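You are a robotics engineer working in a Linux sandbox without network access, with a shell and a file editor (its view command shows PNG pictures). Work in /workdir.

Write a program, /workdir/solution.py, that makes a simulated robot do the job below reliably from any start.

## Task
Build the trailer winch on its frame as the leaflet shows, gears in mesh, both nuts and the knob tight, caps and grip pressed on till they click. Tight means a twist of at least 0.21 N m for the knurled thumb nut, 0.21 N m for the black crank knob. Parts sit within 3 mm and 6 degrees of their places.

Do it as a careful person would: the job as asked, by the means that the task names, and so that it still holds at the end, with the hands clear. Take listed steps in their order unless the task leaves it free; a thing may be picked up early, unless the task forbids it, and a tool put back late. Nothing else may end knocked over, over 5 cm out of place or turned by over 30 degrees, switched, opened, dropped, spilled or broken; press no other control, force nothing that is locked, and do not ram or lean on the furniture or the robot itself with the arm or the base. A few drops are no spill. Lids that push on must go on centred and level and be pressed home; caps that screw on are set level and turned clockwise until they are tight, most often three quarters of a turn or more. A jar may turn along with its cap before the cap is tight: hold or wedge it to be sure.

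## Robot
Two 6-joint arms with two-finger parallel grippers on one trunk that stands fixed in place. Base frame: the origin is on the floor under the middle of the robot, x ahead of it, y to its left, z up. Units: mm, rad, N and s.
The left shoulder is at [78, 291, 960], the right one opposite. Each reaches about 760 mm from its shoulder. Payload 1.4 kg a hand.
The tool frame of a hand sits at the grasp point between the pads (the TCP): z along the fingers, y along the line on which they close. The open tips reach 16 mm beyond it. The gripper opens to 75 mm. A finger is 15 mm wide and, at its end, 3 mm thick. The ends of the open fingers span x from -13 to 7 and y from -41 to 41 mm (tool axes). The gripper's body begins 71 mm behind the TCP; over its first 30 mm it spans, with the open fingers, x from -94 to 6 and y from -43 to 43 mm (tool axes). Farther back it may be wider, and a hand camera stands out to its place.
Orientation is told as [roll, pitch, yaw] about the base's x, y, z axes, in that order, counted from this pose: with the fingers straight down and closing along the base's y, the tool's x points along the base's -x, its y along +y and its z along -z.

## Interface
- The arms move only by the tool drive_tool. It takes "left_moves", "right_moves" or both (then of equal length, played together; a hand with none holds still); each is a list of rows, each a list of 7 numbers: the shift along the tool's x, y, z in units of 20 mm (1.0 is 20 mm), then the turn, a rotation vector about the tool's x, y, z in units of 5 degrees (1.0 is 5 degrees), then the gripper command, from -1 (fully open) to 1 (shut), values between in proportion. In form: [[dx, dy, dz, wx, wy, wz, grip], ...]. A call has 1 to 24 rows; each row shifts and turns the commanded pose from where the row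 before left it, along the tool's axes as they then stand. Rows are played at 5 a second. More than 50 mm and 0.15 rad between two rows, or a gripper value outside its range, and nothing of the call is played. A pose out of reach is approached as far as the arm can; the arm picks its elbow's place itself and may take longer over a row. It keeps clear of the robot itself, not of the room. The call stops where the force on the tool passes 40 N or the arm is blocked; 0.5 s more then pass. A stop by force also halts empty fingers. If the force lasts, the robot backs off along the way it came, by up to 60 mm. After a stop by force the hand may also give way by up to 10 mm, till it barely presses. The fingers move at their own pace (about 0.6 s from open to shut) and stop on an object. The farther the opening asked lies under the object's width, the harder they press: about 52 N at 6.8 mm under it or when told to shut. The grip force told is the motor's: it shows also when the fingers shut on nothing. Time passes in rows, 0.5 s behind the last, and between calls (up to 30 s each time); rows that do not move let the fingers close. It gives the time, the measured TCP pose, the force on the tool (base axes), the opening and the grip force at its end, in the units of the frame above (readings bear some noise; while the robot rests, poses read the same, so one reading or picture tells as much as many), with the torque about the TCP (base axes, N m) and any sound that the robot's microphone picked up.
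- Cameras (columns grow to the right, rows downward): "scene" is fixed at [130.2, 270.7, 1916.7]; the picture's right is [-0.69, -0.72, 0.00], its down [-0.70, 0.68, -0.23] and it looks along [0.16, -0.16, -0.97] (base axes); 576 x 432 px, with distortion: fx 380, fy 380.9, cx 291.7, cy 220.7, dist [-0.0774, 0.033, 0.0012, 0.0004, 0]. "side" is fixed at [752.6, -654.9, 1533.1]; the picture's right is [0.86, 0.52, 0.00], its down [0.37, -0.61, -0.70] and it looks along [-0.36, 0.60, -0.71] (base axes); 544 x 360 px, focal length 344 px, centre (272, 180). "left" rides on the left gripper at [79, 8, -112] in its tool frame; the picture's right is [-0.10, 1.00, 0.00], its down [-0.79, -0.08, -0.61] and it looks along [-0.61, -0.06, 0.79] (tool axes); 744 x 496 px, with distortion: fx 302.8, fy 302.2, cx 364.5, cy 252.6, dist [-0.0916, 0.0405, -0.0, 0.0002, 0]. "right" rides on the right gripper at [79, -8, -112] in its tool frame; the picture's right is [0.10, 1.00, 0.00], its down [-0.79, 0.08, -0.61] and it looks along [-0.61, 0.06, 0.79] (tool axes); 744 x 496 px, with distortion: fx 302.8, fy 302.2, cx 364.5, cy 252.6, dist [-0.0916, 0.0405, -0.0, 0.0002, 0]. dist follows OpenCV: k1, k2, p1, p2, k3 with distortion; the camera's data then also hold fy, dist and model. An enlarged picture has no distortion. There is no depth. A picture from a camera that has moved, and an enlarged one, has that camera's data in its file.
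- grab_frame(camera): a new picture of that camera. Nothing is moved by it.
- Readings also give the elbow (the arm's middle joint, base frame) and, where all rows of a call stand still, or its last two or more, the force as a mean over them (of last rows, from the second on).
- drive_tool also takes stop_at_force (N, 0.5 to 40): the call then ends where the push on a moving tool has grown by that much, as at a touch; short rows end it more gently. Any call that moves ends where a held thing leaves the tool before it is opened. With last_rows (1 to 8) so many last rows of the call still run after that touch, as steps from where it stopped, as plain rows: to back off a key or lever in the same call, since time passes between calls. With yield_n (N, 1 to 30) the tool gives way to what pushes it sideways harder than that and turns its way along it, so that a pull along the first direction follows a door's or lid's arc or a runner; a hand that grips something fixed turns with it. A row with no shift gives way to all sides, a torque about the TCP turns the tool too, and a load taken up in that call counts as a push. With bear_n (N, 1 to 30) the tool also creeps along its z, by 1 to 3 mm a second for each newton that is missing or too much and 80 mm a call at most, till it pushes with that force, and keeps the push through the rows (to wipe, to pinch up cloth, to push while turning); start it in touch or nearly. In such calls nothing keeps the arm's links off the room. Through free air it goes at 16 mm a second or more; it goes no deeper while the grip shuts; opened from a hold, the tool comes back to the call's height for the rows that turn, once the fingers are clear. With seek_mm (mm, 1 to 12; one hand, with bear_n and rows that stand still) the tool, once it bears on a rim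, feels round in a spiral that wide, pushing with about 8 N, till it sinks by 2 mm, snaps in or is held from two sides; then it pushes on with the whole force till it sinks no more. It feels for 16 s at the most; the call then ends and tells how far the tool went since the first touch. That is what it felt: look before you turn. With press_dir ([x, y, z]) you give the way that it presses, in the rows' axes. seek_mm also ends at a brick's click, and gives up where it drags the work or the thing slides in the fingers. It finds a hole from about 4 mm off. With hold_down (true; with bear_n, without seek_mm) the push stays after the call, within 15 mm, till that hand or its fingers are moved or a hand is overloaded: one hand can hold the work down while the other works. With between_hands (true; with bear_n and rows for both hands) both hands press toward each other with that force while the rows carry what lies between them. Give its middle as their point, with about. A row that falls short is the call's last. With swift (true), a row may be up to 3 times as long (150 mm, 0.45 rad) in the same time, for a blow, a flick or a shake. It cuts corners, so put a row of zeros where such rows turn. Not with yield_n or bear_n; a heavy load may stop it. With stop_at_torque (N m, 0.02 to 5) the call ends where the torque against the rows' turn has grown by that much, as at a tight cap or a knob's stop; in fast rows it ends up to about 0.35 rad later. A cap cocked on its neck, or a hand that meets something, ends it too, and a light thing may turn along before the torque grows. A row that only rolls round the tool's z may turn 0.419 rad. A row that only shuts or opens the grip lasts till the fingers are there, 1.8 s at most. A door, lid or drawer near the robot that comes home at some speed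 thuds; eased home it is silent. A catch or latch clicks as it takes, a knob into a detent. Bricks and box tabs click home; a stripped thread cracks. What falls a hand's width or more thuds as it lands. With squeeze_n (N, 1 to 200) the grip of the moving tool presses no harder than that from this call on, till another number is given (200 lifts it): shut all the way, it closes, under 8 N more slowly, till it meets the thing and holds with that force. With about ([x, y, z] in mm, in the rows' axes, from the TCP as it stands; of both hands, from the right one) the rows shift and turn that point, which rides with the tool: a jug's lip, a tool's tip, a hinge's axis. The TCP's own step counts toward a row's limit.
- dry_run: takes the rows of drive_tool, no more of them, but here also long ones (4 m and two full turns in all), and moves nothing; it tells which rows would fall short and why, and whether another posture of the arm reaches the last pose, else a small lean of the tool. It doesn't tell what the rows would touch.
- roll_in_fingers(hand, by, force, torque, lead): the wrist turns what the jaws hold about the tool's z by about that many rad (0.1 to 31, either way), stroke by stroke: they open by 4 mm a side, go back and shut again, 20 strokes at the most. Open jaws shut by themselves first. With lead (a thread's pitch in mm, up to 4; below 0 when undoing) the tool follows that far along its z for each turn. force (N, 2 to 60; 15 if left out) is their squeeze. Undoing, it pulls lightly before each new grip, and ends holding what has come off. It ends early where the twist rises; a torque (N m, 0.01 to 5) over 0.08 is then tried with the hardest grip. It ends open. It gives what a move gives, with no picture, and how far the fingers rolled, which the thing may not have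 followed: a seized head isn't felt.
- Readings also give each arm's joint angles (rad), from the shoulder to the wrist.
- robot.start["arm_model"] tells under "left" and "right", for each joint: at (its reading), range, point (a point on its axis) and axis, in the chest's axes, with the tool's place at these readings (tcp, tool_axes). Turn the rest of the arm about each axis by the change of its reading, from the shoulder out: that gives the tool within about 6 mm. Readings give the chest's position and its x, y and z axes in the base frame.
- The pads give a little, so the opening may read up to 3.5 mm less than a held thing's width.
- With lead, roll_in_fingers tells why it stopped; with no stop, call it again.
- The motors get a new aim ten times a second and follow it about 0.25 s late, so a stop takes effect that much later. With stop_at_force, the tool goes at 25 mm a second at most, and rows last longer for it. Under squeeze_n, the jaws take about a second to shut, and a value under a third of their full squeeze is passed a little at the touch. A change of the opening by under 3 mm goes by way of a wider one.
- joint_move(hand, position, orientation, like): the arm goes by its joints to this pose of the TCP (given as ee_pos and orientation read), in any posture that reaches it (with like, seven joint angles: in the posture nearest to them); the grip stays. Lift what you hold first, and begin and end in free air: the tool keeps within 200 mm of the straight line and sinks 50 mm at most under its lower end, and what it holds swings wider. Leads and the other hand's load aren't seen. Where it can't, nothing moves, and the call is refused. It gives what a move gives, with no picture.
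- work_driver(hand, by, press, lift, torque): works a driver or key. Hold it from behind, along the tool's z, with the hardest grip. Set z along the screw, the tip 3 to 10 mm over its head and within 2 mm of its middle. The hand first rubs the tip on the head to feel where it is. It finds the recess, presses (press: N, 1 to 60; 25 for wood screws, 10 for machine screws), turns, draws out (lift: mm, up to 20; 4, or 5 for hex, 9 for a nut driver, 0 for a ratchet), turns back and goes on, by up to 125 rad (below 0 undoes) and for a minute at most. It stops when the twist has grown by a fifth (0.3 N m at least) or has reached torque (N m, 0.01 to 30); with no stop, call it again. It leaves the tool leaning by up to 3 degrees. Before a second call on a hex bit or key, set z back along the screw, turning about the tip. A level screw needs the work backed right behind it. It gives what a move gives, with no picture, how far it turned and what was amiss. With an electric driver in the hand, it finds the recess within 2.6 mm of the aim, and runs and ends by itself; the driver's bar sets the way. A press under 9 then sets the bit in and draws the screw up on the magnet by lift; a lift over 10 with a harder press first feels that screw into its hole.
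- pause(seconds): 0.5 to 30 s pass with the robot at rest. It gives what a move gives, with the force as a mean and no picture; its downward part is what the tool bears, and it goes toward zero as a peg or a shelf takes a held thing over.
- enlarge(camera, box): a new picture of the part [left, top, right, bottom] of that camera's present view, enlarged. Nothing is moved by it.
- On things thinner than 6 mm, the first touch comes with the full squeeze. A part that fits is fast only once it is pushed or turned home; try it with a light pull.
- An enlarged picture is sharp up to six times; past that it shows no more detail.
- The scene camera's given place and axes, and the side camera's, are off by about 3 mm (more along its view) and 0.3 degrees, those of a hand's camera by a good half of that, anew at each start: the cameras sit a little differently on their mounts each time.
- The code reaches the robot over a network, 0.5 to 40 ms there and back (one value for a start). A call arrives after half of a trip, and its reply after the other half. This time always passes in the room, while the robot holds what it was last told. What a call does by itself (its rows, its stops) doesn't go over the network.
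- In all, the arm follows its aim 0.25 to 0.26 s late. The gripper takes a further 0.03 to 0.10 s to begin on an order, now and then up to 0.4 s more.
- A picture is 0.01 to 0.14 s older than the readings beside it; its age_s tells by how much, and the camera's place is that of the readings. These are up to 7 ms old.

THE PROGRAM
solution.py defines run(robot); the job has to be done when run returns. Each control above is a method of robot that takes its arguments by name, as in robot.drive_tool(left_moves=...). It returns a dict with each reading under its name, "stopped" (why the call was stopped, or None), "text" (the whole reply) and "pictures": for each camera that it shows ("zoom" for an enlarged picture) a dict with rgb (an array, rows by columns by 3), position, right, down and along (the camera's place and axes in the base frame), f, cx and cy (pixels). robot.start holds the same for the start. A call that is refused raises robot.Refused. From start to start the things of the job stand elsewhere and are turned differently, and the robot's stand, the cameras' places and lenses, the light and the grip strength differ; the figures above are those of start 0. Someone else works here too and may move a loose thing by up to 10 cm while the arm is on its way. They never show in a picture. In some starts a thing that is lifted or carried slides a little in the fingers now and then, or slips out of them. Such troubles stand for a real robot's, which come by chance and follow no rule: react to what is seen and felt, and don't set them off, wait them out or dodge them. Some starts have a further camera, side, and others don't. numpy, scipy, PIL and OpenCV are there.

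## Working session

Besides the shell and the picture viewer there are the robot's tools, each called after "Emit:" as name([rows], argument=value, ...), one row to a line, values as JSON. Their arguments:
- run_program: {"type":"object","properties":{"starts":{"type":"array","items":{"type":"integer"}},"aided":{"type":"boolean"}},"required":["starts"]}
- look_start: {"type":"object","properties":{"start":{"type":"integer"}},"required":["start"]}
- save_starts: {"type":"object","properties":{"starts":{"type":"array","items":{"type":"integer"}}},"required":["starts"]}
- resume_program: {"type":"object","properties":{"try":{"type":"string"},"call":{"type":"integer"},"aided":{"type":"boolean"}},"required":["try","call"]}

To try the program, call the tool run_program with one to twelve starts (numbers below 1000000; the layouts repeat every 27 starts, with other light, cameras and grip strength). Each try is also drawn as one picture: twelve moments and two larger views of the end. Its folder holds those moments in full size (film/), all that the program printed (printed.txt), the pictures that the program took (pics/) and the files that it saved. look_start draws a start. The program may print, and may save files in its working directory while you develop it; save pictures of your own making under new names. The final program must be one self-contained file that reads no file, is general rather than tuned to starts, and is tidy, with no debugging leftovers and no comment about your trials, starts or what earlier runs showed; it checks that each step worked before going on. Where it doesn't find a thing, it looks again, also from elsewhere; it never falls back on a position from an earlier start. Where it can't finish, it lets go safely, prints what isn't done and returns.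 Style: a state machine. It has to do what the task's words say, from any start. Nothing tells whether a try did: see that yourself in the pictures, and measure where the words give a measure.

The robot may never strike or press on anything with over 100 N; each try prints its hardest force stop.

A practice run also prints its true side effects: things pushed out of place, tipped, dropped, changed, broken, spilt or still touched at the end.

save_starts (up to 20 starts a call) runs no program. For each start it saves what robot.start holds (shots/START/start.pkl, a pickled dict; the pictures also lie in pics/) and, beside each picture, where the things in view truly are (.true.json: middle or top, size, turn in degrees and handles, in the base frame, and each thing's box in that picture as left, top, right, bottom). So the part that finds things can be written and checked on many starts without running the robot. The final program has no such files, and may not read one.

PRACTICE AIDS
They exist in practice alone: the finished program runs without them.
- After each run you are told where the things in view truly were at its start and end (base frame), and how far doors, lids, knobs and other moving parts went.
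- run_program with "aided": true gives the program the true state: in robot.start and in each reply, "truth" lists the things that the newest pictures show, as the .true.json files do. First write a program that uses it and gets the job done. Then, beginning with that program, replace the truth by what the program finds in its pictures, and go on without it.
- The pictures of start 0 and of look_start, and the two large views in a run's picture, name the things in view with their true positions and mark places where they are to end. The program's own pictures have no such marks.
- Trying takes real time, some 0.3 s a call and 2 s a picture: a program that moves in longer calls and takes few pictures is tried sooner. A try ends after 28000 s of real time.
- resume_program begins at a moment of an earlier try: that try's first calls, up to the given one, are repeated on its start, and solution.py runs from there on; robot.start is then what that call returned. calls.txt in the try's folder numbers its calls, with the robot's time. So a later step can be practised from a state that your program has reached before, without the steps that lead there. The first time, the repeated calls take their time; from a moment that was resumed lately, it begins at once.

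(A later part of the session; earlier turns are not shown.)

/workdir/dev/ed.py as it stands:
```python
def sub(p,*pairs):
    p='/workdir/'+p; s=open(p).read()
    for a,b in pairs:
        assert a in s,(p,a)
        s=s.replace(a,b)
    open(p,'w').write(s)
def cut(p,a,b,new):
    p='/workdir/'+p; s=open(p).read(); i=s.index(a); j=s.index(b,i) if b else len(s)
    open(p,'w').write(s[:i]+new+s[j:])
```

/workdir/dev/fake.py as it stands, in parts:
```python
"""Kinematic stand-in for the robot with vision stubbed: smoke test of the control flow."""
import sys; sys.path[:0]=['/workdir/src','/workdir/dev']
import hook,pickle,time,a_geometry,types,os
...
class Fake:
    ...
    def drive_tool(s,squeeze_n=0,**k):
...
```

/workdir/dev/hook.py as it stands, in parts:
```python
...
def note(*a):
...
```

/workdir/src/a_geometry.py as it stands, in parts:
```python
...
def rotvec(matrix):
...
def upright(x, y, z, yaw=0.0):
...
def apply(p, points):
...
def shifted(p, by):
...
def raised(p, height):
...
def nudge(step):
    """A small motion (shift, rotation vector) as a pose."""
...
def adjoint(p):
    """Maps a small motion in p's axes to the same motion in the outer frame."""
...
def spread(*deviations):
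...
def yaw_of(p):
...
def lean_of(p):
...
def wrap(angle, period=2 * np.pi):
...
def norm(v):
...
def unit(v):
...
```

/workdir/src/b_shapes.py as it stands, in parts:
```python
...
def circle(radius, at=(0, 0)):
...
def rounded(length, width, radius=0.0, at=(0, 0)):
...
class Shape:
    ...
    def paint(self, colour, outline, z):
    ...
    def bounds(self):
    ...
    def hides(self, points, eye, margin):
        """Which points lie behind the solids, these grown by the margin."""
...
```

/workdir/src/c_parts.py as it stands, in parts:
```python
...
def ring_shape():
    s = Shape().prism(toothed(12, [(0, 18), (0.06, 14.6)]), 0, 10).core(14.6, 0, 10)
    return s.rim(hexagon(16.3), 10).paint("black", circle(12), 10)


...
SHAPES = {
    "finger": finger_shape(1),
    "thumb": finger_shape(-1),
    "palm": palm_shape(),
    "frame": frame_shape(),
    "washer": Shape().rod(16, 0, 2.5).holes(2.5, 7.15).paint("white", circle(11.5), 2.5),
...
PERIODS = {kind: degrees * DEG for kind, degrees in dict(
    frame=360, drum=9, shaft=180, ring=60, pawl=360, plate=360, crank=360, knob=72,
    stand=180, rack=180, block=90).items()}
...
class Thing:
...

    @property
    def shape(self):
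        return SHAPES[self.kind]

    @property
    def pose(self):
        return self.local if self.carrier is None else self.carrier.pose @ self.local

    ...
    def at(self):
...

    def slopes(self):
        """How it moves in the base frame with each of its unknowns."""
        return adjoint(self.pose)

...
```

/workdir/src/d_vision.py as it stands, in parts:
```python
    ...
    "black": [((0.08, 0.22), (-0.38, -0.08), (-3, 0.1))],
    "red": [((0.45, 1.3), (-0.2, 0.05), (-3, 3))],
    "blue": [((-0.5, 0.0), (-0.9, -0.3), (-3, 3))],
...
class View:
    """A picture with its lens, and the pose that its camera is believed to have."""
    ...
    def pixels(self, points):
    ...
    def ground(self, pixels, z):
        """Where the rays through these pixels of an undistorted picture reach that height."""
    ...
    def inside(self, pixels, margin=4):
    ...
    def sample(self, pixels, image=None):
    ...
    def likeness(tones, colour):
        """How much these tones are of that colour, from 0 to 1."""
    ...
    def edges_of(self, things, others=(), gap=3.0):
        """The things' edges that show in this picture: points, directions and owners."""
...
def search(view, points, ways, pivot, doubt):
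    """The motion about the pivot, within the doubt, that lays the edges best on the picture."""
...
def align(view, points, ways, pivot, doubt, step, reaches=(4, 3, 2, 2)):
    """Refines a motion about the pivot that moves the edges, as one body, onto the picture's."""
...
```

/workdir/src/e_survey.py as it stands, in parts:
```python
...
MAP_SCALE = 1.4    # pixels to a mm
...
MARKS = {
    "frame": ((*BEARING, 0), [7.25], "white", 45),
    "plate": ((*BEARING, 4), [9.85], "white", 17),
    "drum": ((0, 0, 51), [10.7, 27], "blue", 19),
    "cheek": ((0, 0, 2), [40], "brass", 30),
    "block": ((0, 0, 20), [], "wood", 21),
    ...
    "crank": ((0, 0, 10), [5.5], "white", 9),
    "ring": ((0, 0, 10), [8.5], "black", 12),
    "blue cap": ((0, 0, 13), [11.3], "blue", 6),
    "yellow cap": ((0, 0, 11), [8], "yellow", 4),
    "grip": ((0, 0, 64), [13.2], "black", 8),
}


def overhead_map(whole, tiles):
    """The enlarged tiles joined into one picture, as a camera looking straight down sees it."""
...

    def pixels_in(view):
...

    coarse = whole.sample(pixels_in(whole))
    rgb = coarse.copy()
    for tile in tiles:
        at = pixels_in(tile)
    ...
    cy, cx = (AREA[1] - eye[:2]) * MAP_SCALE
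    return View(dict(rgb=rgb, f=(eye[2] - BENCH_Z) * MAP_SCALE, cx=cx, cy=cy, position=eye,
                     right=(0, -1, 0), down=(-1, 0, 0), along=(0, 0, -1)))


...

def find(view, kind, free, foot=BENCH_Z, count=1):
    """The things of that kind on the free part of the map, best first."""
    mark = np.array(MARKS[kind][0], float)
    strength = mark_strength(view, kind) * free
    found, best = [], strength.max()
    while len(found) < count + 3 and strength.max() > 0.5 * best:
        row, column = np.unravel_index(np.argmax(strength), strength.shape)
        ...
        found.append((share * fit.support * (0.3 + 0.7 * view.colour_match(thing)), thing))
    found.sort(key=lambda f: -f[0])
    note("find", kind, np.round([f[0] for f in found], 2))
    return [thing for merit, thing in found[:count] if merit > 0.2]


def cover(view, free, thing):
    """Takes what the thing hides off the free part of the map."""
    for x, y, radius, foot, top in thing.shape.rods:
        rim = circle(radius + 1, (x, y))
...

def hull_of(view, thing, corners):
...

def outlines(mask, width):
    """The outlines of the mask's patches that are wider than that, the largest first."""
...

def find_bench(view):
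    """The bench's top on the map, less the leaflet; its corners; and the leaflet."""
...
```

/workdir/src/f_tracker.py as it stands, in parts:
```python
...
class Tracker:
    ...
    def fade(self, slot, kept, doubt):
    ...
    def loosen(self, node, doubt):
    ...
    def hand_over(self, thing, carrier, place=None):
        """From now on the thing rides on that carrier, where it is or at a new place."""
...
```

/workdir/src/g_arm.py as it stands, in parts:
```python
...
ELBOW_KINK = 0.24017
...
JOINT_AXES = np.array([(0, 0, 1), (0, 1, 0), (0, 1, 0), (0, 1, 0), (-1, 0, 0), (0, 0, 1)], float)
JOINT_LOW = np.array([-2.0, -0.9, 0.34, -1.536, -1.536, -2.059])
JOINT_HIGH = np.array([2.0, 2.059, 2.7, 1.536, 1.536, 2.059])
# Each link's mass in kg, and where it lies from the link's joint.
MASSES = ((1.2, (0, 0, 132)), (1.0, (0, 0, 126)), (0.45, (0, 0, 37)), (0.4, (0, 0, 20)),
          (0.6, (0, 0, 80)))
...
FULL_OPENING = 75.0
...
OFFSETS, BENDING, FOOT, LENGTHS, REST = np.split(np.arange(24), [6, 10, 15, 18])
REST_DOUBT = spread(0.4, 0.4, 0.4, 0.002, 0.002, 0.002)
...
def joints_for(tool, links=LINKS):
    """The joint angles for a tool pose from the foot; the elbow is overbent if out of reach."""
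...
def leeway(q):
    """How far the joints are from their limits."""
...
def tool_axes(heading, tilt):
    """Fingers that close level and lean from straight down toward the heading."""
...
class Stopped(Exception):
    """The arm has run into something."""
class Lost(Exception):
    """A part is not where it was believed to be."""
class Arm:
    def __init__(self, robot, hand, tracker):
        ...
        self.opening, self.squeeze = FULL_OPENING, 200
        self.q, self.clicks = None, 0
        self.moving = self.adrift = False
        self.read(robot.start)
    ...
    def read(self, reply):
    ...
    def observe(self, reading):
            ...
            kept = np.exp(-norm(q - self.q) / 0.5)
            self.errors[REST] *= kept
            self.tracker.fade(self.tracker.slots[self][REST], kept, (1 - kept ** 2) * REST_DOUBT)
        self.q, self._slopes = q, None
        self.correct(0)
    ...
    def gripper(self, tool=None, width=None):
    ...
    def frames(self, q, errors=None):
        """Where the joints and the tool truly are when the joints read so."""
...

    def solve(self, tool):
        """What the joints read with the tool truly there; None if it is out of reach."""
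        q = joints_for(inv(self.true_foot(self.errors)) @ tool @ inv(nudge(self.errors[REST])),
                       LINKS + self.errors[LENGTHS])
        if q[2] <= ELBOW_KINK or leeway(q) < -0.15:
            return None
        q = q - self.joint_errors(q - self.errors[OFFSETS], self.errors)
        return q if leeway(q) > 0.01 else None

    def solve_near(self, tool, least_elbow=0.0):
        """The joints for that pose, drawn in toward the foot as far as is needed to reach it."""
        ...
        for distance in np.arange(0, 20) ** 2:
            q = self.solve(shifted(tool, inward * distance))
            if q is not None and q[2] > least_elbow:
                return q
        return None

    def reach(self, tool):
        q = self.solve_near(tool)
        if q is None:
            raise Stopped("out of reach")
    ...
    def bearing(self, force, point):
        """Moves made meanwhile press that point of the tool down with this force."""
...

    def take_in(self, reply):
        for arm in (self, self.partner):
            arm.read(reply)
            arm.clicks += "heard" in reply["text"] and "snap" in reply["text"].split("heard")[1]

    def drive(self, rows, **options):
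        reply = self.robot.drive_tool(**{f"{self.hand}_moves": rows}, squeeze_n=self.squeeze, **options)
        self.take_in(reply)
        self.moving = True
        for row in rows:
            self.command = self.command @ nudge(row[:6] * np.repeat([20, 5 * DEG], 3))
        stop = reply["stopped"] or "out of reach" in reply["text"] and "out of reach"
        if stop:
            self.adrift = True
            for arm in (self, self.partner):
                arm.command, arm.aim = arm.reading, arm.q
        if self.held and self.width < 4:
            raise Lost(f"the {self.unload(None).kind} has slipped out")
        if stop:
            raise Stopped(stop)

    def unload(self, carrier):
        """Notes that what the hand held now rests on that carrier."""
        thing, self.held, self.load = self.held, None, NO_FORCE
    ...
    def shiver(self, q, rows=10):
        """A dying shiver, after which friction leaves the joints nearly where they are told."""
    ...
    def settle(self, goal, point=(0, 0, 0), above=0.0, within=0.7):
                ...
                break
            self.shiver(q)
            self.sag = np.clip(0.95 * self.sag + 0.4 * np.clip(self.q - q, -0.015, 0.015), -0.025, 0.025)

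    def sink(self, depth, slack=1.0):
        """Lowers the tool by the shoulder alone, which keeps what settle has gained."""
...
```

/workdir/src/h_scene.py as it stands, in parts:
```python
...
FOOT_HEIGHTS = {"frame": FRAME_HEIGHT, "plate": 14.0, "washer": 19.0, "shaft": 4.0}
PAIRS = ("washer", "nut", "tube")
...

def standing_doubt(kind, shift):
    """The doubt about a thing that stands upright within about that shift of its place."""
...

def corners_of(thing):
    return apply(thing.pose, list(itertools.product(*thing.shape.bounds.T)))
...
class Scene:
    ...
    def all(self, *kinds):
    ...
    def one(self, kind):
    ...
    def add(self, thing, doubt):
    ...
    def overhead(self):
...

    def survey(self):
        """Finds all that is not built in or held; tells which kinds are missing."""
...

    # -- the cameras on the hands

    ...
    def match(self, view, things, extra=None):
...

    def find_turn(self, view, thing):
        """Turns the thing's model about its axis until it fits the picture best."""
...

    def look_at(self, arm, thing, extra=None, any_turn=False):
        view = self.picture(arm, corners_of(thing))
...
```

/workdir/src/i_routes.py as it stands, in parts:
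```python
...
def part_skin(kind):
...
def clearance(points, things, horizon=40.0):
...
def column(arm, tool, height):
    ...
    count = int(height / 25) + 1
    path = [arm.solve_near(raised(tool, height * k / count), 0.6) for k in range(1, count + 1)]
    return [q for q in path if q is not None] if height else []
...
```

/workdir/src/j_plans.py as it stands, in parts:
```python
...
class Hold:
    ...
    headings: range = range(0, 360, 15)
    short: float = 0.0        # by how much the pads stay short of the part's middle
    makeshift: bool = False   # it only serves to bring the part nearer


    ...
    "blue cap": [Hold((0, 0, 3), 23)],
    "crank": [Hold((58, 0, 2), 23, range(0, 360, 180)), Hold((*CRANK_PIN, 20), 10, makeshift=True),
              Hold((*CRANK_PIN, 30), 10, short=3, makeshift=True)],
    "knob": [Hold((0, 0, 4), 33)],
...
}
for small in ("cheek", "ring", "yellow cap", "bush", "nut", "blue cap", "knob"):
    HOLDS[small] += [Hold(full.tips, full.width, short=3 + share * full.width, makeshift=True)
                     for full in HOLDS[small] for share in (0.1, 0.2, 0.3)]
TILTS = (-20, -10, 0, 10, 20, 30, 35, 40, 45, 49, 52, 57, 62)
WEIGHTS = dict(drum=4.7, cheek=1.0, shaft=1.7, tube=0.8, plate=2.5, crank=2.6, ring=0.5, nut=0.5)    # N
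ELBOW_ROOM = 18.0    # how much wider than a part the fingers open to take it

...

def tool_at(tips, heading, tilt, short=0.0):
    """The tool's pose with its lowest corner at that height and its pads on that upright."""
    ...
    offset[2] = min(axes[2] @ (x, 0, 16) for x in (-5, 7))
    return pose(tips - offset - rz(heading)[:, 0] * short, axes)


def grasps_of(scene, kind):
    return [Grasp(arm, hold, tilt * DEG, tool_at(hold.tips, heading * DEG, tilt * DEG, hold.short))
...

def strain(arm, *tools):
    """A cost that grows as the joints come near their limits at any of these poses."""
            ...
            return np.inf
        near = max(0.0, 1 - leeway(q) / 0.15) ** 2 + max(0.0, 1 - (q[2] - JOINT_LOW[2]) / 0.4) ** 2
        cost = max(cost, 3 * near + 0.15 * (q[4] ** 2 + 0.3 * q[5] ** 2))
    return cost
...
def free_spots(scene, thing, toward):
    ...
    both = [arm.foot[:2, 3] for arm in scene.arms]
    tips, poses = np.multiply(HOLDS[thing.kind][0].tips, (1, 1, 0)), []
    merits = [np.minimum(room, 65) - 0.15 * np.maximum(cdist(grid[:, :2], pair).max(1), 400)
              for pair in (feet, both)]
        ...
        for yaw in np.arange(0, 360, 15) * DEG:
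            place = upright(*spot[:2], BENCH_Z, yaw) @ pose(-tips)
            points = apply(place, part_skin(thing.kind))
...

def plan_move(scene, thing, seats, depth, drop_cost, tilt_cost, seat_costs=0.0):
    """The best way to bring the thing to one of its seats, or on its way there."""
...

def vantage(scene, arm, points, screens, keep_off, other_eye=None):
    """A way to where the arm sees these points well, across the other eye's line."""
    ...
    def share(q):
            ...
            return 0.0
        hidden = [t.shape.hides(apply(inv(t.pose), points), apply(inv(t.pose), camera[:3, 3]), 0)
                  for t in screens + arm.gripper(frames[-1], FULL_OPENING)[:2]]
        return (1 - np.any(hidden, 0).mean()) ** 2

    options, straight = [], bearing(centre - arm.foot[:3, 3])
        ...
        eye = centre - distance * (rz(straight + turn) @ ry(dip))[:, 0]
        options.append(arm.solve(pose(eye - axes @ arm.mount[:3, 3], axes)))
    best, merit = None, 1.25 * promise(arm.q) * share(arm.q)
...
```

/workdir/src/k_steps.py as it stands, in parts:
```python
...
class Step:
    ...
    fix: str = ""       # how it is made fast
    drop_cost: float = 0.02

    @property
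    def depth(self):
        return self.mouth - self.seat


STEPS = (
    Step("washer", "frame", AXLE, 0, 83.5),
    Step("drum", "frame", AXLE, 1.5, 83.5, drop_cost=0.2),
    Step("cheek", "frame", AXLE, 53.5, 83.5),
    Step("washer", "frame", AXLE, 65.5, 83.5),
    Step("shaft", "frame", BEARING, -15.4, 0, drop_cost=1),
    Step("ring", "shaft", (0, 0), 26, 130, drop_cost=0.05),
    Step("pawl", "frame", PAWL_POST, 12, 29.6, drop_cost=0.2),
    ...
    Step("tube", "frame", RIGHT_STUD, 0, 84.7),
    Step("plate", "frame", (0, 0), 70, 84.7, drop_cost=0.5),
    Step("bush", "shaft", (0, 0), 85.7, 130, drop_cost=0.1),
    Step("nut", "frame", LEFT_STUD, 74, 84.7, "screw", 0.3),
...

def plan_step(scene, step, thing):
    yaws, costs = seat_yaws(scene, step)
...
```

```bash
cd /workdir; cp -r src /workdir/dev/src_023; cat > /tmp/e1.py <<'E'
import sys; sys.path.insert(0,'/workdir/dev')
from ed import *
sub('src/c_parts.py',
('''    def slopes(self):
        """How it moves''','''    @property
    def lying(self):
        return lean_of(self.pose) > 1

    def slopes(self):
        """How it moves'''))
sub('src/d_vision.py',
('''    "red": [''','''    "steel": [((0.04, 0.22), (-0.38, -0.05), (-3, 3))],
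    "red": ['''))
sub('src/c_parts.py',('.paint("black", circle(12), 10)','.paint("steel", circle(12), 10)'))
sub('src/e_survey.py',
('[8.5], "black", 12)','[8.5], "steel", 12)'),
('''    "grip": ((0, 0, 64), [13.2], "black", 8),
}
''','''    "grip": ((0, 0, 64), [13.2], "black", 8),
}
# How the tall parts lie when they have fallen over: the height of the middle, and the axis's lean.
LYING = {"tube": (9.5, 90 * DEG), "grip": (13.4, 90 * DEG), "shaft": (11.0, 95.2 * DEG)}
'''),
('''    coarse = whole.sample(pixels_in(whole))
    rgb = coarse.copy()
''','''    at = pixels_in(whole)
    coarse, shown = whole.sample(at), whole.inside(at)
    rgb = coarse.copy()
'''),
('''    return View(dict(rgb=rgb, f=(eye[2] - BENCH_Z) * MAP_SCALE, cx=cx, cy=cy, position=eye,
                     right=(0, -1, 0), down=(-1, 0, 0), along=(0, 0, -1)))
''','''    rgb[~shown] = 0
    return View(dict(rgb=rgb, f=(eye[2] - BENCH_Z) * MAP_SCALE, cx=cx, cy=cy, position=eye,
                     right=(0, -1, 0), down=(-1, 0, 0), along=(0, 0, -1)))
'''),
('''def find_bench(view):''','''def find_lying(view, kind, free):
    """A tall part that has fallen over on the free part of the map, if there is one."""
    if kind not in LYING:
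        return []
    (height, lean), length, found = LYING[kind], SHAPES[kind].height, []
    for outline in outlines(free & (view.likeness(view.tones, "bench") < 0.5), 7)[:12]:
        box = view.ground(cv2.boxPoints(cv2.minAreaRect(outline)), BENCH_Z + height)
        side = max(box[1] - box[0], box[2] - box[1], key=norm)
        if not 0.6 * length < norm(side) < 1.5 * length:
            continue
        for way in (side, -side):
            pivot, doubt = upright(*box.mean(0), bearing(way)), spread(6, 3, 0.01, 1e-4, 1e-4, 0.1)
            place = pivot @ pose(axes=ry(lean)) @ pose(-UP * length / 2)
            points, ways, _ = view.edges_of([Thing(kind, place)], gap=1.5)
            if len(points) > 12:
                fit = align(view, points, ways, pivot, doubt, search(view, points, ways, pivot, doubt))
                found.append((fit.support, Thing(kind, pivot @ nudge(fit.step) @ inv(pivot) @ place)))
    note("lying", kind, np.round([f[0] for f in found], 2))
    return [thing for merit, thing in sorted(found, key=lambda f: -f[0])[:1] if merit > 0.25]


def find_bench(view):'''))
sub('src/g_arm.py',
('-0.9, 0.34, -1.536','-0.9, 0.5, -1.536'),
('''        self.q, self.clicks = None, 0
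''','''        self.q, self.clicks, self.held_width = None, 0, 0.0
'''),
('''            self.errors[REST] *= kept
            self.tracker.fade(self.tracker.slots[self][REST], kept, (1 - kept ** 2) * REST_DOUBT)
''','''            outward = np.r_[unit(apply(inv(reading), self.foot[:3, 3])), 0, 0, 0]
            stretch = outward * 7 * np.exp(-5 * (min(q[2], self.elbow(self.frames(q)[-1])) - ELBOW_KINK) ** 2)
            self.errors[REST] *= kept
            self.tracker.fade(self.tracker.slots[self][REST], kept,
                              (1 - kept ** 2) * (REST_DOUBT + np.outer(stretch, stretch)))
'''),
('''    def solve(self, tool):
        """What the joints read with the tool truly there; None if it is out of reach."""
''','''    def elbow(self, tool):
        """How far the elbow is truly bent with the tool there. A stretched arm reads badly."""
        return joints_for(shifted(tool, -self.foot[:3, 3]))[2]

    def solve(self, tool, least_elbow=JOINT_LOW[2]):
        """What the joints read with the tool truly there; None if it is out of reach."""
'''),
('''        if q[2] <= ELBOW_KINK or leeway(q) < -0.15:
            return None
''','''        if leeway(q) < -0.15 or min(q[2], self.elbow(tool)) < least_elbow:
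            return None
'''),
('least_elbow=0.0):','least_elbow=JOINT_LOW[2]):'),
('''            q = self.solve(shifted(tool, inward * distance))
            if q is not None and q[2] > least_elbow:
''','''            q = self.solve(shifted(tool, inward * distance), least_elbow)
            if q is not None:
'''),
('''    def reach(self, tool):
        q = self.solve_near(tool)
''','''    def reach(self, tool, least_elbow=JOINT_LOW[2]):
        q = self.solve_near(tool, least_elbow)
'''),
('''JOINT_HIGH =''','''EASY_ELBOW = 0.68
JOINT_HIGH ='''),
('''EASY_ELBOW = 0.68
JOINT_HIGH = np.array([2.0, 2.059, 2.7, 1.536, 1.536, 2.059])
''','''JOINT_HIGH = np.array([2.0, 2.059, 2.7, 1.536, 1.536, 2.059])
EASY_ELBOW = 0.66
'''),
('''                break
            self.shiver(q)
            self.sag = np.clip(0.95 * self.sag + 0.4 * np.clip(self.q - q, -0.015, 0.015), -0.025, 0.025)
''','''                return
            if miss > 12 and attempt > 1:
                break
            self.shiver(q)
            self.sag = np.clip(0.95 * self.sag + 0.4 * np.clip(self.q - q, -0.015, 0.015), -0.025, 0.025)
        if miss > 2 + within:
            self.sag = np.zeros(6)
            raise Stopped("something is in the hand's way")
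'''))
cut('src/g_arm.py','    def take_in(','    def unload(','''    def take_in(self, reply):
        """Notes what a call tells of both arms, and raises what has gone wrong."""
        stop = reply["stopped"]
        self.adrift |= bool(stop) or "out of reach" in reply["text"]
        for arm in (self, self.partner):
            arm.read(reply)
            arm.clicks += "heard" in reply["text"] and "snap" in reply["text"].split("heard")[1]
            if stop:
                arm.command, arm.aim = arm.reading, arm.q
        for arm in (self, self.partner):
            if arm.held and arm.width < arm.held_width - 5:
                raise Lost(f"the {arm.unload(None).kind} has slipped out")
        if stop:
            raise Stopped(stop)

    def drive(self, rows, **options):
        reply = self.robot.drive_tool(**{f"{self.hand}_moves": rows}, squeeze_n=self.squeeze, **options)
        self.moving = True
        for row in rows:
            self.command = self.command @ nudge(row[:6] * np.repeat([20, 5 * DEG], 3))
        self.take_in(reply)

''')
cut('src/h_scene.py','def standing_doubt','def corners_of','''def standing_doubt(thing, shift, rise=0.15, lean=0.001):
    """The doubt about a thing that rests within about that shift of its place."""
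    length = np.ptp(thing.shape.bounds[:, 2 * thing.lying])
    turn = shift / length if thing.kind in PERIODS or thing.lying else 1e-3
    carry = adjoint(pose(UP * thing.lying * length / 2, thing.pose[:3, :3].T))
    return carry @ spread(shift, shift, rise, lean, lean, turn) @ carry.T


''')
cut('src/h_scene.py','    def survey(self)','    # -- the cameras on the hands','''    def lacking(self, kind):
        return 1 + (kind in PAIRS) - len(self.all(kind))

    def survey(self, sought):
        """Finds all that is not built in; of the sought kind, it keeps only what it sees."""
        view = self.overhead()
        free, self.corners, self.leaflet = find_bench(view)
        loose = [t for t in self.things if t.kind != "frame" and (not t.carrier or t.carrier in self.all("block"))]
        for thing in self.things:
            if thing not in loose:
                cover(view, free, thing)
        self.things = [t for t in self.things if t not in loose or t.kind != sought]
        for kind in MARKS:
            known = [thing for thing in self.all(kind) if thing in loose]
            wanted = self.lacking(kind) + len(known)
            for new in find(view, kind, free, BENCH_Z + FOOT_HEIGHTS.get(kind, 0), wanted) if wanted else []:
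                cover(view, free, new)
                if known and (not self.lacking(kind) or min(norm(old.at - new.at) for old in known) < 10):
                    self.renew(known, new)
                else:
                    self.add(new, standing_doubt(new, 1.5))
        if self.lacking(sought) and self.all("frame"):
            self.seek(view, sought)
        self.add_holders()

    def renew(self, known, new):
        """Moves the nearest of the known things to where the new one was found."""
        thing = min(known, key=lambda old: norm(old.at - new.at))
        known.remove(thing)
        thing.local = new.local
        self.tracker.enter(thing, standing_doubt(thing, 1.5))

    def seek(self, view, kind):
        """Looks on a map for a thing of that kind: on the bench, on the frame, or fallen over."""
        frame = self.one("frame")
        bench, deck = np.zeros((2, *view.rgb.shape[:2]), np.uint8)
        cv2.fillConvexPoly(bench, hull_of(view, np.c_[self.corners, np.full(4, BENCH_Z)]), 1)
        cv2.fillConvexPoly(deck, hull_of(view, apply(frame.pose, np.c_[rounded(250, 114), np.zeros(4)])), 1)
        for thing in (*self.things, self.leaflet):
            if thing.kind not in ("stand", "rack"):
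                cover(view, bench, thing)
            if thing is not frame:
                cover(view, deck, thing)
        found = find_lying(view, kind, bench)
        if kind in MARKS:
            found = (find(view, kind, bench, BENCH_Z + FOOT_HEIGHTS.get(kind, 0))
                     or found or find(view, kind, deck, frame.at[2]))
        for thing in found:
            self.add(thing, standing_doubt(thing, 2.0))

    def add_holders(self):
        """Adds what follows from the things found: the holders, and the shaft in its block."""
        washers = [washer.at for washer in self.all("washer") if not washer.carrier]
        if self.lacking("stand") and len(washers) == 2:
            stand = Thing("stand", upright(*np.mean(washers, 0)[:2], BENCH_Z, bearing(np.subtract(*washers))))
            self.add(stand, standing_doubt(stand, 1.5))
        if self.lacking("rack") and self.all("plate"):
            rack = Thing("rack", raised(self.one("plate").pose, -FOOT_HEIGHTS["plate"]))
            self.add(rack, standing_doubt(rack, 2.0))
        if self.lacking("shaft") and self.all("block"):
            shaft = Thing("shaft", pose(UP * FOOT_HEIGHTS["shaft"]), self.one("block"))
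            self.add(shaft, spread(0.4, 0.4, 0.3, 0.01, 0.01, 0.01))

''')
cut('src/e_survey.py','def cover(','def outlines(','''def hull_of(view, points):
    return cv2.convexHull(np.rint(view.pixels(points)).clip(-9999, 9999).astype(np.int32))


def cover(view, free, thing):
    """Takes what the thing hides off the free part of the map."""
    rods = [[(*p, z) for p in circle(radius + 1, (x, y))[::4] for z in (foot, top)]
            for x, y, radius, foot, top in thing.shape.rods]
    boxes = [list(itertools.product(*box.reshape(2, 3).T)) for box in thing.shape.boxes]
    for corners in rods + boxes:
        cv2.fillConvexPoly(free, hull_of(view, apply(thing.pose, corners)), 0)


''')
E
python3 /tmp/e1.py; cat dev/q1.py dev/m3.py; ls dev/*.pkl dev/maps 2>/dev/null | head -20
```

```text
from rp import *
def omap(r,c0):
    w=View(r.pic(c0)); T=[]; c=c0+1
    while c<=len(r.L) and r.call(c)[0]=='enlarge' and r.call(c)[1]['camera']=='scene': T.append(View(r.pic(c))); c+=1
    return overhead_map(w,T)
def surveys(r): return [i+1 for i,(n,k,_) in enumerate(r.L) if n=='grab_frame' and k['camera']=='scene']
def crop(m,p,h=60,z=4):
    u,v=m.pixels(np.array(p,float)).astype(int); return cv2.resize(np.clip(m.rgb[max(v-h,0):v+h,max(u-h,0):u+h,::-1],0,255).astype(np.uint8),None,fx=z,fy=z,interpolation=cv2.INTER_CUBIC)
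if __name__=='__main__':
    r=Run('023_start6'); m=omap(r,surveys(r)[0]); cv2.imwrite('/tmp/a.png',crop(m,(532,151,750)))
    free,_,_=find_bench(m); import e_survey; e_survey.note=print
    s=mark_strength(m,'ring'); u,v=m.pixels(np.array((532,151,750.))).astype(int); print(s[v-20:v+20,u-20:u+20].max(),(s*free).max())
    free[:]=0; free[v-20:v+20,u-20:u+20]=1; find(m,'ring',free)
    j=np.unravel_index(np.argmax(s*free),s.shape); c=m.ground(j[::-1],750); print(m.sample(m.pixels(np.c_[circle(12,c[:2]),np.full(90,750)])[::10],m.tones))
from m1 import *
import e_survey
ims=[]
for s in map(int,sys.argv[1:]):
    m=pickle.load(open(f'/tmp/map{s}.pkl','rb')); t0=time.time(); L=[]; e_survey.note=lambda *a:L.append(f'{a[1]} {a[2][:3]}')
    free,corners,leaf=find_bench(m); T=[leaf]
    for k in MARKS:
        for t in find(m,k,free,740+dict(frame=23,plate=14,washer=19).get(k,0),1+(k in('washer','nut','tube'))): T.append(t); cover(m,free,t)
    G=truth(s); E=np.array([min((t.at-g.at for t in T if t.kind==g.kind),key=norm,default=np.ones(3)*999)[:2] for g in G if g.kind!='shaft'])
    print(s,len(T),round(time.time()-t0),np.median(E,0),abs(E-np.median(E,0)).max(0),*L)
    T.append(Thing('rack',raised(T[2].pose,-14))); im=draw(m,T[1:]); cv2.line(im,*np.int32(m.pixels(apply(leaf.pose,[[-210,0,0],[210,0,0]]))),(255,0,0),3); cv2.line(im,*np.int32(m.pixels(apply(leaf.pose,[[-210,85,284],[210,85,284]]))),(255,0,0),3); ims.append(im)
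    pickle.dump((T,corners),open(f'/tmp/world{s}.pkl','wb'))
sheet(ims[:4],'view/m3.png',2,950)
dev/t1.pkl
dev/t3.pkl
```

```bash
cd /workdir; cat > /tmp/e2.py <<'E'
import sys; sys.path.insert(0,'/workdir/dev')
from ed import *
sub('src/e_survey.py',
('''def find(view, kind, free, foot=BENCH_Z, count=1):
    """The things of that kind on the free part of the map, best first."""
    mark =''','''def find(view, kind, free, foot):
    """What may be things of that kind standing on the free part of the map, each with its merit."""
    if kind not in MARKS:
        return []
    mark ='''),
('len(found) < count + 3 and strength.max() > 0.5 * best','len(found) < 5 and strength.max() > 0.5 * best'),
('''    found.sort(key=lambda f: -f[0])
    note("find", kind, np.round([f[0] for f in found], 2))
    return [thing for merit, thing in found[:count] if merit > 0.2]
''','''    note("find", kind, np.round([f[0] for f in found], 2))
    return found


def likeliest(found, count):
    return [thing for merit, thing in sorted(found, key=lambda f: -f[0])[:count] if merit > 0.2]
'''),
('''    """A tall part that has fallen over on the free part of the map, if there is one."""''','''    """What may be tall parts of that kind that have fallen over, each with its merit."""'''),
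('found.append((fit.support, Thing','found.append((fit.support - 0.05, Thing'),
('''    return [thing for merit, thing in sorted(found, key=lambda f: -f[0])[:1] if merit > 0.25]
''','''    return found
'''))
sub('src/h_scene.py',
('''            for new in find(view, kind, free, BENCH_Z + FOOT_HEIGHTS.get(kind, 0), wanted) if wanted else []:
''','''            if not wanted or kind == sought and kind in LYING:
                continue
            for new in likeliest(find(view, kind, free, BENCH_Z + FOOT_HEIGHTS.get(kind, 0)), wanted):
'''),
('''        if self.lacking(sought) and self.all("frame"):
            self.seek''','''        if self.lacking("frame"):
            raise Lost("the frame is not in sight")
        for _ in range(self.lacking(sought)):
            self.seek'''),
('''        found = find_lying(view, kind, bench)
        if kind in MARKS:
            found = (find(view, kind, bench, BENCH_Z + FOOT_HEIGHTS.get(kind, 0))
                     or found or find(view, kind, deck, frame.at[2]))
        for thing in found:
''','''        for thing in likeliest(find(view, kind, bench, BENCH_Z + FOOT_HEIGHTS.get(kind, 0))
                               + find(view, kind, deck, frame.at[2]) + find_lying(view, kind, bench), 1):
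'''))
cut('src/h_scene.py','    def find_turn(','    def look_at(','''    def find_among(self, view, thing, poses):
        """Moves the thing's model to that one of these poses which fits the picture best."""
        def support(place):
            self.tracker.hand_over(thing, thing.carrier, place)
            return self.match(view, [thing])[0]

        self.tracker.hand_over(thing, thing.carrier, max(poses, key=support))

    def find_turn(self, view, thing):
        period = PERIODS[thing.kind]
        count = int(period / (12 * DEG)) + 1
        self.tracker.loosen(thing, spread(0, 0, 0, 0, 0, period / count / 3))
        yaws = wrap(np.arange(count) * period / count, period)
        self.find_among(view, thing, [thing.pose @ pose(axes=rz(yaw)) for yaw in yaws])

''')
sub('src/i_routes.py',('count), 0.6) for k','count), EASY_ELBOW) for k'))

sub('src/j_plans.py',
('''    short: float = 0.0        # by how much the pads stay short of the part's middle
    makeshift: bool = False   # it only serves to bring the part nearer
''','''    makeshift: bool = False    # it only serves to bring the part nearer
'''),
('''Hold((*CRANK_PIN, 20), 10, makeshift=True),
              Hold((*CRANK_PIN, 30), 10, short=3, makeshift=True)],''','''Hold((*CRANK_PIN, 20), 10, makeshift=True)],'''),
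('''for small in ("cheek", "ring", "yellow cap", "bush", "nut", "blue cap", "knob"):
    HOLDS[small] += [Hold(full.tips, full.width, short=3 + share * full.width, makeshift=True)
                     for full in HOLDS[small] for share in (0.1, 0.2, 0.3)]
''',''),
('''57, 62)
''','''57, 62)
LYING_TILTS = (-90, -75, -62, -52, -45, -40, 45, 52, 62, 75, 90)
'''),
('def tool_at(tips, heading, tilt, short=0.0):','def tool_at(tips, heading, tilt):'),
('tips - offset - rz(heading)[:, 0] * short, axes','tips - offset, axes'),
('''        near = max(0.0, 1 - leeway(q) / 0.15) ** 2 + max(0.0, 1 - (q[2] - JOINT_LOW[2]) / 0.4) ** 2
''','''        bend = min(q[2], arm.elbow(tool)) - JOINT_LOW[2]
        near = max(0.0, 1 - leeway(q) / 0.15) ** 2 + max(0.0, 1 - bend / 0.5) ** 2
'''),
('''    tips, poses = np.multiply(HOLDS[thing.kind][0].tips, (1, 1, 0)), []
''','''    resting = raised(thing.pose, -BENCH_Z) if thing.lying else np.eye(4)
    resting, poses = shifted(resting, -apply(resting, HOLDS[thing.kind][0].tips) * (1, 1, 0)), []
'''),
('BENCH_Z, yaw) @ pose(-tips)','BENCH_Z, yaw) @ resting'),
('arm.solve(pose(eye - axes @ arm.mount[:3, 3], axes))','arm.solve(pose(eye - axes @ arm.mount[:3, 3], axes), EASY_ELBOW + 0.1)'))
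cut('src/j_plans.py','def grasps_of','def strain','''def grasps_of(scene, thing):
    """All ways to take the thing with the fingers closing level."""
    upward = bearing(thing.pose[2, :2]) / DEG
    return [Grasp(arm, hold, tilt * DEG, tool_at(hold.tips, heading * DEG, tilt * DEG))
            for arm in scene.arms for hold in HOLDS[thing.kind]
            for heading in ((upward, upward + 180) if thing.lying else hold.headings)
            for tilt in (LYING_TILTS if thing.lying else TILTS)]


''')
cut('src/j_plans.py','def plan_move','def vantage','''def hidden_share(points, eye, screens):
    hidden = [t.shape.hides(apply(inv(t.pose), points), apply(inv(t.pose), eye), 0) for t in screens]
    return np.mean(np.any(hidden, 0))


def drawbacks(scene, thing, grasp, shunned):
    """A cost for a grasp from which the thing is hard to see, or that is like one that has failed."""
    tool, rims = thing.pose @ grasp.tool, thing.shape.rims[:, 0]
    screens = [t for t in scene.things if t is not thing and t.shape.height > 25 and norm(t.at - thing.at) < 150]
    hidden = hidden_share(apply(thing.pose, rims[::len(rims) // 25]),
                          (raised(tool, 20) @ grasp.arm.mount)[:3, 3], screens)
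    return 4 * hidden ** 2 + sum(np.exp(-(norm(rotvec(inv(other) @ tool)) / 0.4) ** 2) for other in shunned)


def plan_move(scene, thing, step, seats, seat_costs, shunned):
    """The best way to bring the thing to one of its seats, or on its way there."""
    grasps = grasps_of(scene, thing)
    tilts = np.array([grasp.tilt for grasp in grasps]) ** 2
    around = functools.cache(lambda x, y: neighbours(scene, (x, y, BENCH_Z + 30), thing))

    def standing(grasp, tool):
        cost = strain(grasp.arm, tool)
        if cost == np.inf:
            return cost
        things = around(*tool[:2, 3] // 40 * 40 + 20)
        room = min(room_for(raised(tool, h), grasp.opening, things) for h in (0, 30))
        return cost + crowding(room) + 0.7 * grasp.hold.makeshift

    def seated(grasp, tool):
        cost = np.inf if grasp.hold.makeshift else strain(grasp.arm, raised(tool, max(step.gates) + 8), tool)
        if cost == np.inf:
            return cost
        drop, room = drop_height(tool, grasp.hold.width, around(*seats[0][:2, 3]), step.depth)
        return cost + drop * step.drop_cost + 0.5 * crowding(room) if drop < step.depth else np.inf

    take = cost_table([thing.pose], grasps, standing)[0]
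    for index in np.flatnonzero(take < np.inf):
        take[index] += drawbacks(scene, thing, grasps[index], shunned)
    put = cost_table(seats, grasps, seated) + (2.5 if step.fix else 1) * tilts + np.reshape(seat_costs, (-1, 1))
    seat, best = np.unravel_index(np.argmin(take + put), put.shape)
    move = Move(grasps[best], seats[seat], (take + put).min(), True)
    note("plan", thing.kind, "take %.1f put %.1f direct %.1f" % (take.min(), put.min(), move.cost))
    detour = 2.5
    may_rest = thing.lying or not thing.carrier and thing.kind not in FOOT_HEIGHTS
    if may_rest and move.cost > take.min() + put.min() + detour + 0.5:
        spots = free_spots(scene, thing, seats[0][:3, 3])
        there = cost_table(spots, grasps, standing)
        total = take + 0.5 * tilts + there + (there + put.min(0)).min(1)[:, None] + detour
        spot, best = np.unravel_index(np.argmin(total), total.shape)
        if total.min() < move.cost:
            move = Move(grasps[best], spots[spot], total.min(), False)
    note("  ->", move.grasp.arm.hand, "tilt %.0f cost %.1f" % (move.grasp.tilt / DEG, move.cost), move.final,
         "heading %.0f %.0f" % tuple(bearing(-(p @ move.grasp.tool)[:, 0]) / DEG for p in (thing.pose, move.target)),
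         thing.at, move.target[:3, 3])
    return move


def plan_drag(scene, thing):
    """An arm, a pose at which its shut fingers bear on the thing, and a shift that draws it nearer."""
    things = neighbours(scene, thing.at, thing)
    body = apply(thing.pose, part_skin(thing.kind))
    tops = DRAG_SPOTS.get(thing.kind, [UP * thing.shape.height] * int(thing.shape.height < 20))
    best, least = None, np.inf
    for arm, top in itertools.product(scene.arms, apply(thing.pose, np.reshape(tops, (-1, 3)))):
        out = bearing(top - arm.foot[:3, 3])
        shifts = []
        for way in out + np.arange(120, 241, 15) * DEG:
            for length in range(10, 111, 10):
                shift = rz(way)[:, 0] * length
                room = clearance(body + shift, things, 20.0)
                if room < min(4, clearance(body, things) - 1):
                    break
                far = max(norm((top + shift - arm.foot[:3, 3])[:2]) - 630, 0)
                shifts.append((far / 20 + length / 100 - room / 15 + 0.5 * (way - out - np.pi) ** 2, shift))
        for tilt, turn, roll in itertools.product((35, 45, 52, 58, 62), (-20, 0, 20), (-90, 0, 90)):
            axes = tool_axes(out + turn * DEG, tilt * DEG) @ rz(roll * DEG)
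            tool = pose(top + rz(out)[:, 0] * DRAG_BEYOND - axes @ lowest_tip(axes), axes)
            for cost, shift in sorted(shifts, key=lambda option: option[0])[:12]:
                cost += strain(arm, tool, shifted(tool, shift))
                if cost < least:
                    cost += crowding(min(room_for(shifted(tool, shift * k / 4), 0, things) for k in range(5)))
                if cost < least:
                    best, least = (arm, tool, shift), cost
    note("  drag", least, best and (best[0].hand, best[0].solve(best[1]), 180 - lean_of(best[1]) / DEG, best[2]))
    return best


''')
sub('src/j_plans.py',
('''def tool_at(''','''def lowest_tip(axes):
    """The middle of that edge of the shut fingertips which is lowest with the tool turned so."""
    return min(np.array([(-5, 0, 16), (7, 0, 16), (1, -3.2, 16), (1, 3.2, 16)]), key=axes[2].dot)


def tool_at('''),
('''ELBOW_ROOM =''','''DRAG_SPOTS = {"crank": [(x, 0, 10) for x in (0, 45, 85)]}
DRAG_BEYOND = 4.0    # how far past a part's middle the fingers bear on it
ELBOW_ROOM ='''),
('''        hidden = [t.shape.hides(apply(inv(t.pose), points), apply(inv(t.pose), camera[:3, 3]), 0)
                  for t in screens + arm.gripper(frames[-1], FULL_OPENING)[:2]]
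        return (1 - np.any(hidden, 0).mean()) ** 2
''','''        return (1 - hidden_share(points, camera[:3, 3], screens + arm.gripper(frames[-1], FULL_OPENING)[:2])) ** 2
'''))
sub('src/k_steps.py',
('''    drop_cost: float = 0.02
''','''    drop_cost: float = 0.02
    ledges: tuple = ()  # further heights at which it may catch
'''),
('''        return self.mouth - self.seat
''','''        return self.mouth - self.seat

    @property
    def gates(self):
        """The heights over the seat at which the part has to be in line, from the top down."""
        return sorted((height - self.seat for height in (self.mouth, *self.ledges)), reverse=True)
'''),
('130, drop_cost=0.05)','130, drop_cost=0.05, ledges=(110,))'),
('130, drop_cost=0.1)','130, drop_cost=0.1, ledges=(110,))'),
('70, 84.7, drop_cost=0.5)','70, 84.7, drop_cost=0.5, ledges=(114.6,))'))
cut('src/k_steps.py','def plan_step',None,'''def nearest_seat(scene, step, place):
    """The turn of the seat that suits a part which is about to come down in that pose."""
    yaws, costs = seat_yaws(scene, step)
    return yaws[np.argmin(costs + 4 * np.abs(wrap(np.subtract(yaws, yaw_of(inv(seat_of(scene, step)) @ place)))))]


def plan_step(scene, step, thing, shunned=(), in_place=False):
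    yaws, costs = ([nearest_seat(scene, step, thing.pose)], 0.0) if in_place else seat_yaws(scene, step)
    return plan_move(scene, thing, step, [seat_of(scene, step, yaw) for yaw in yaws], costs, shunned)
''')
E
python3 /tmp/e2.py
```

```text
(no output)
```

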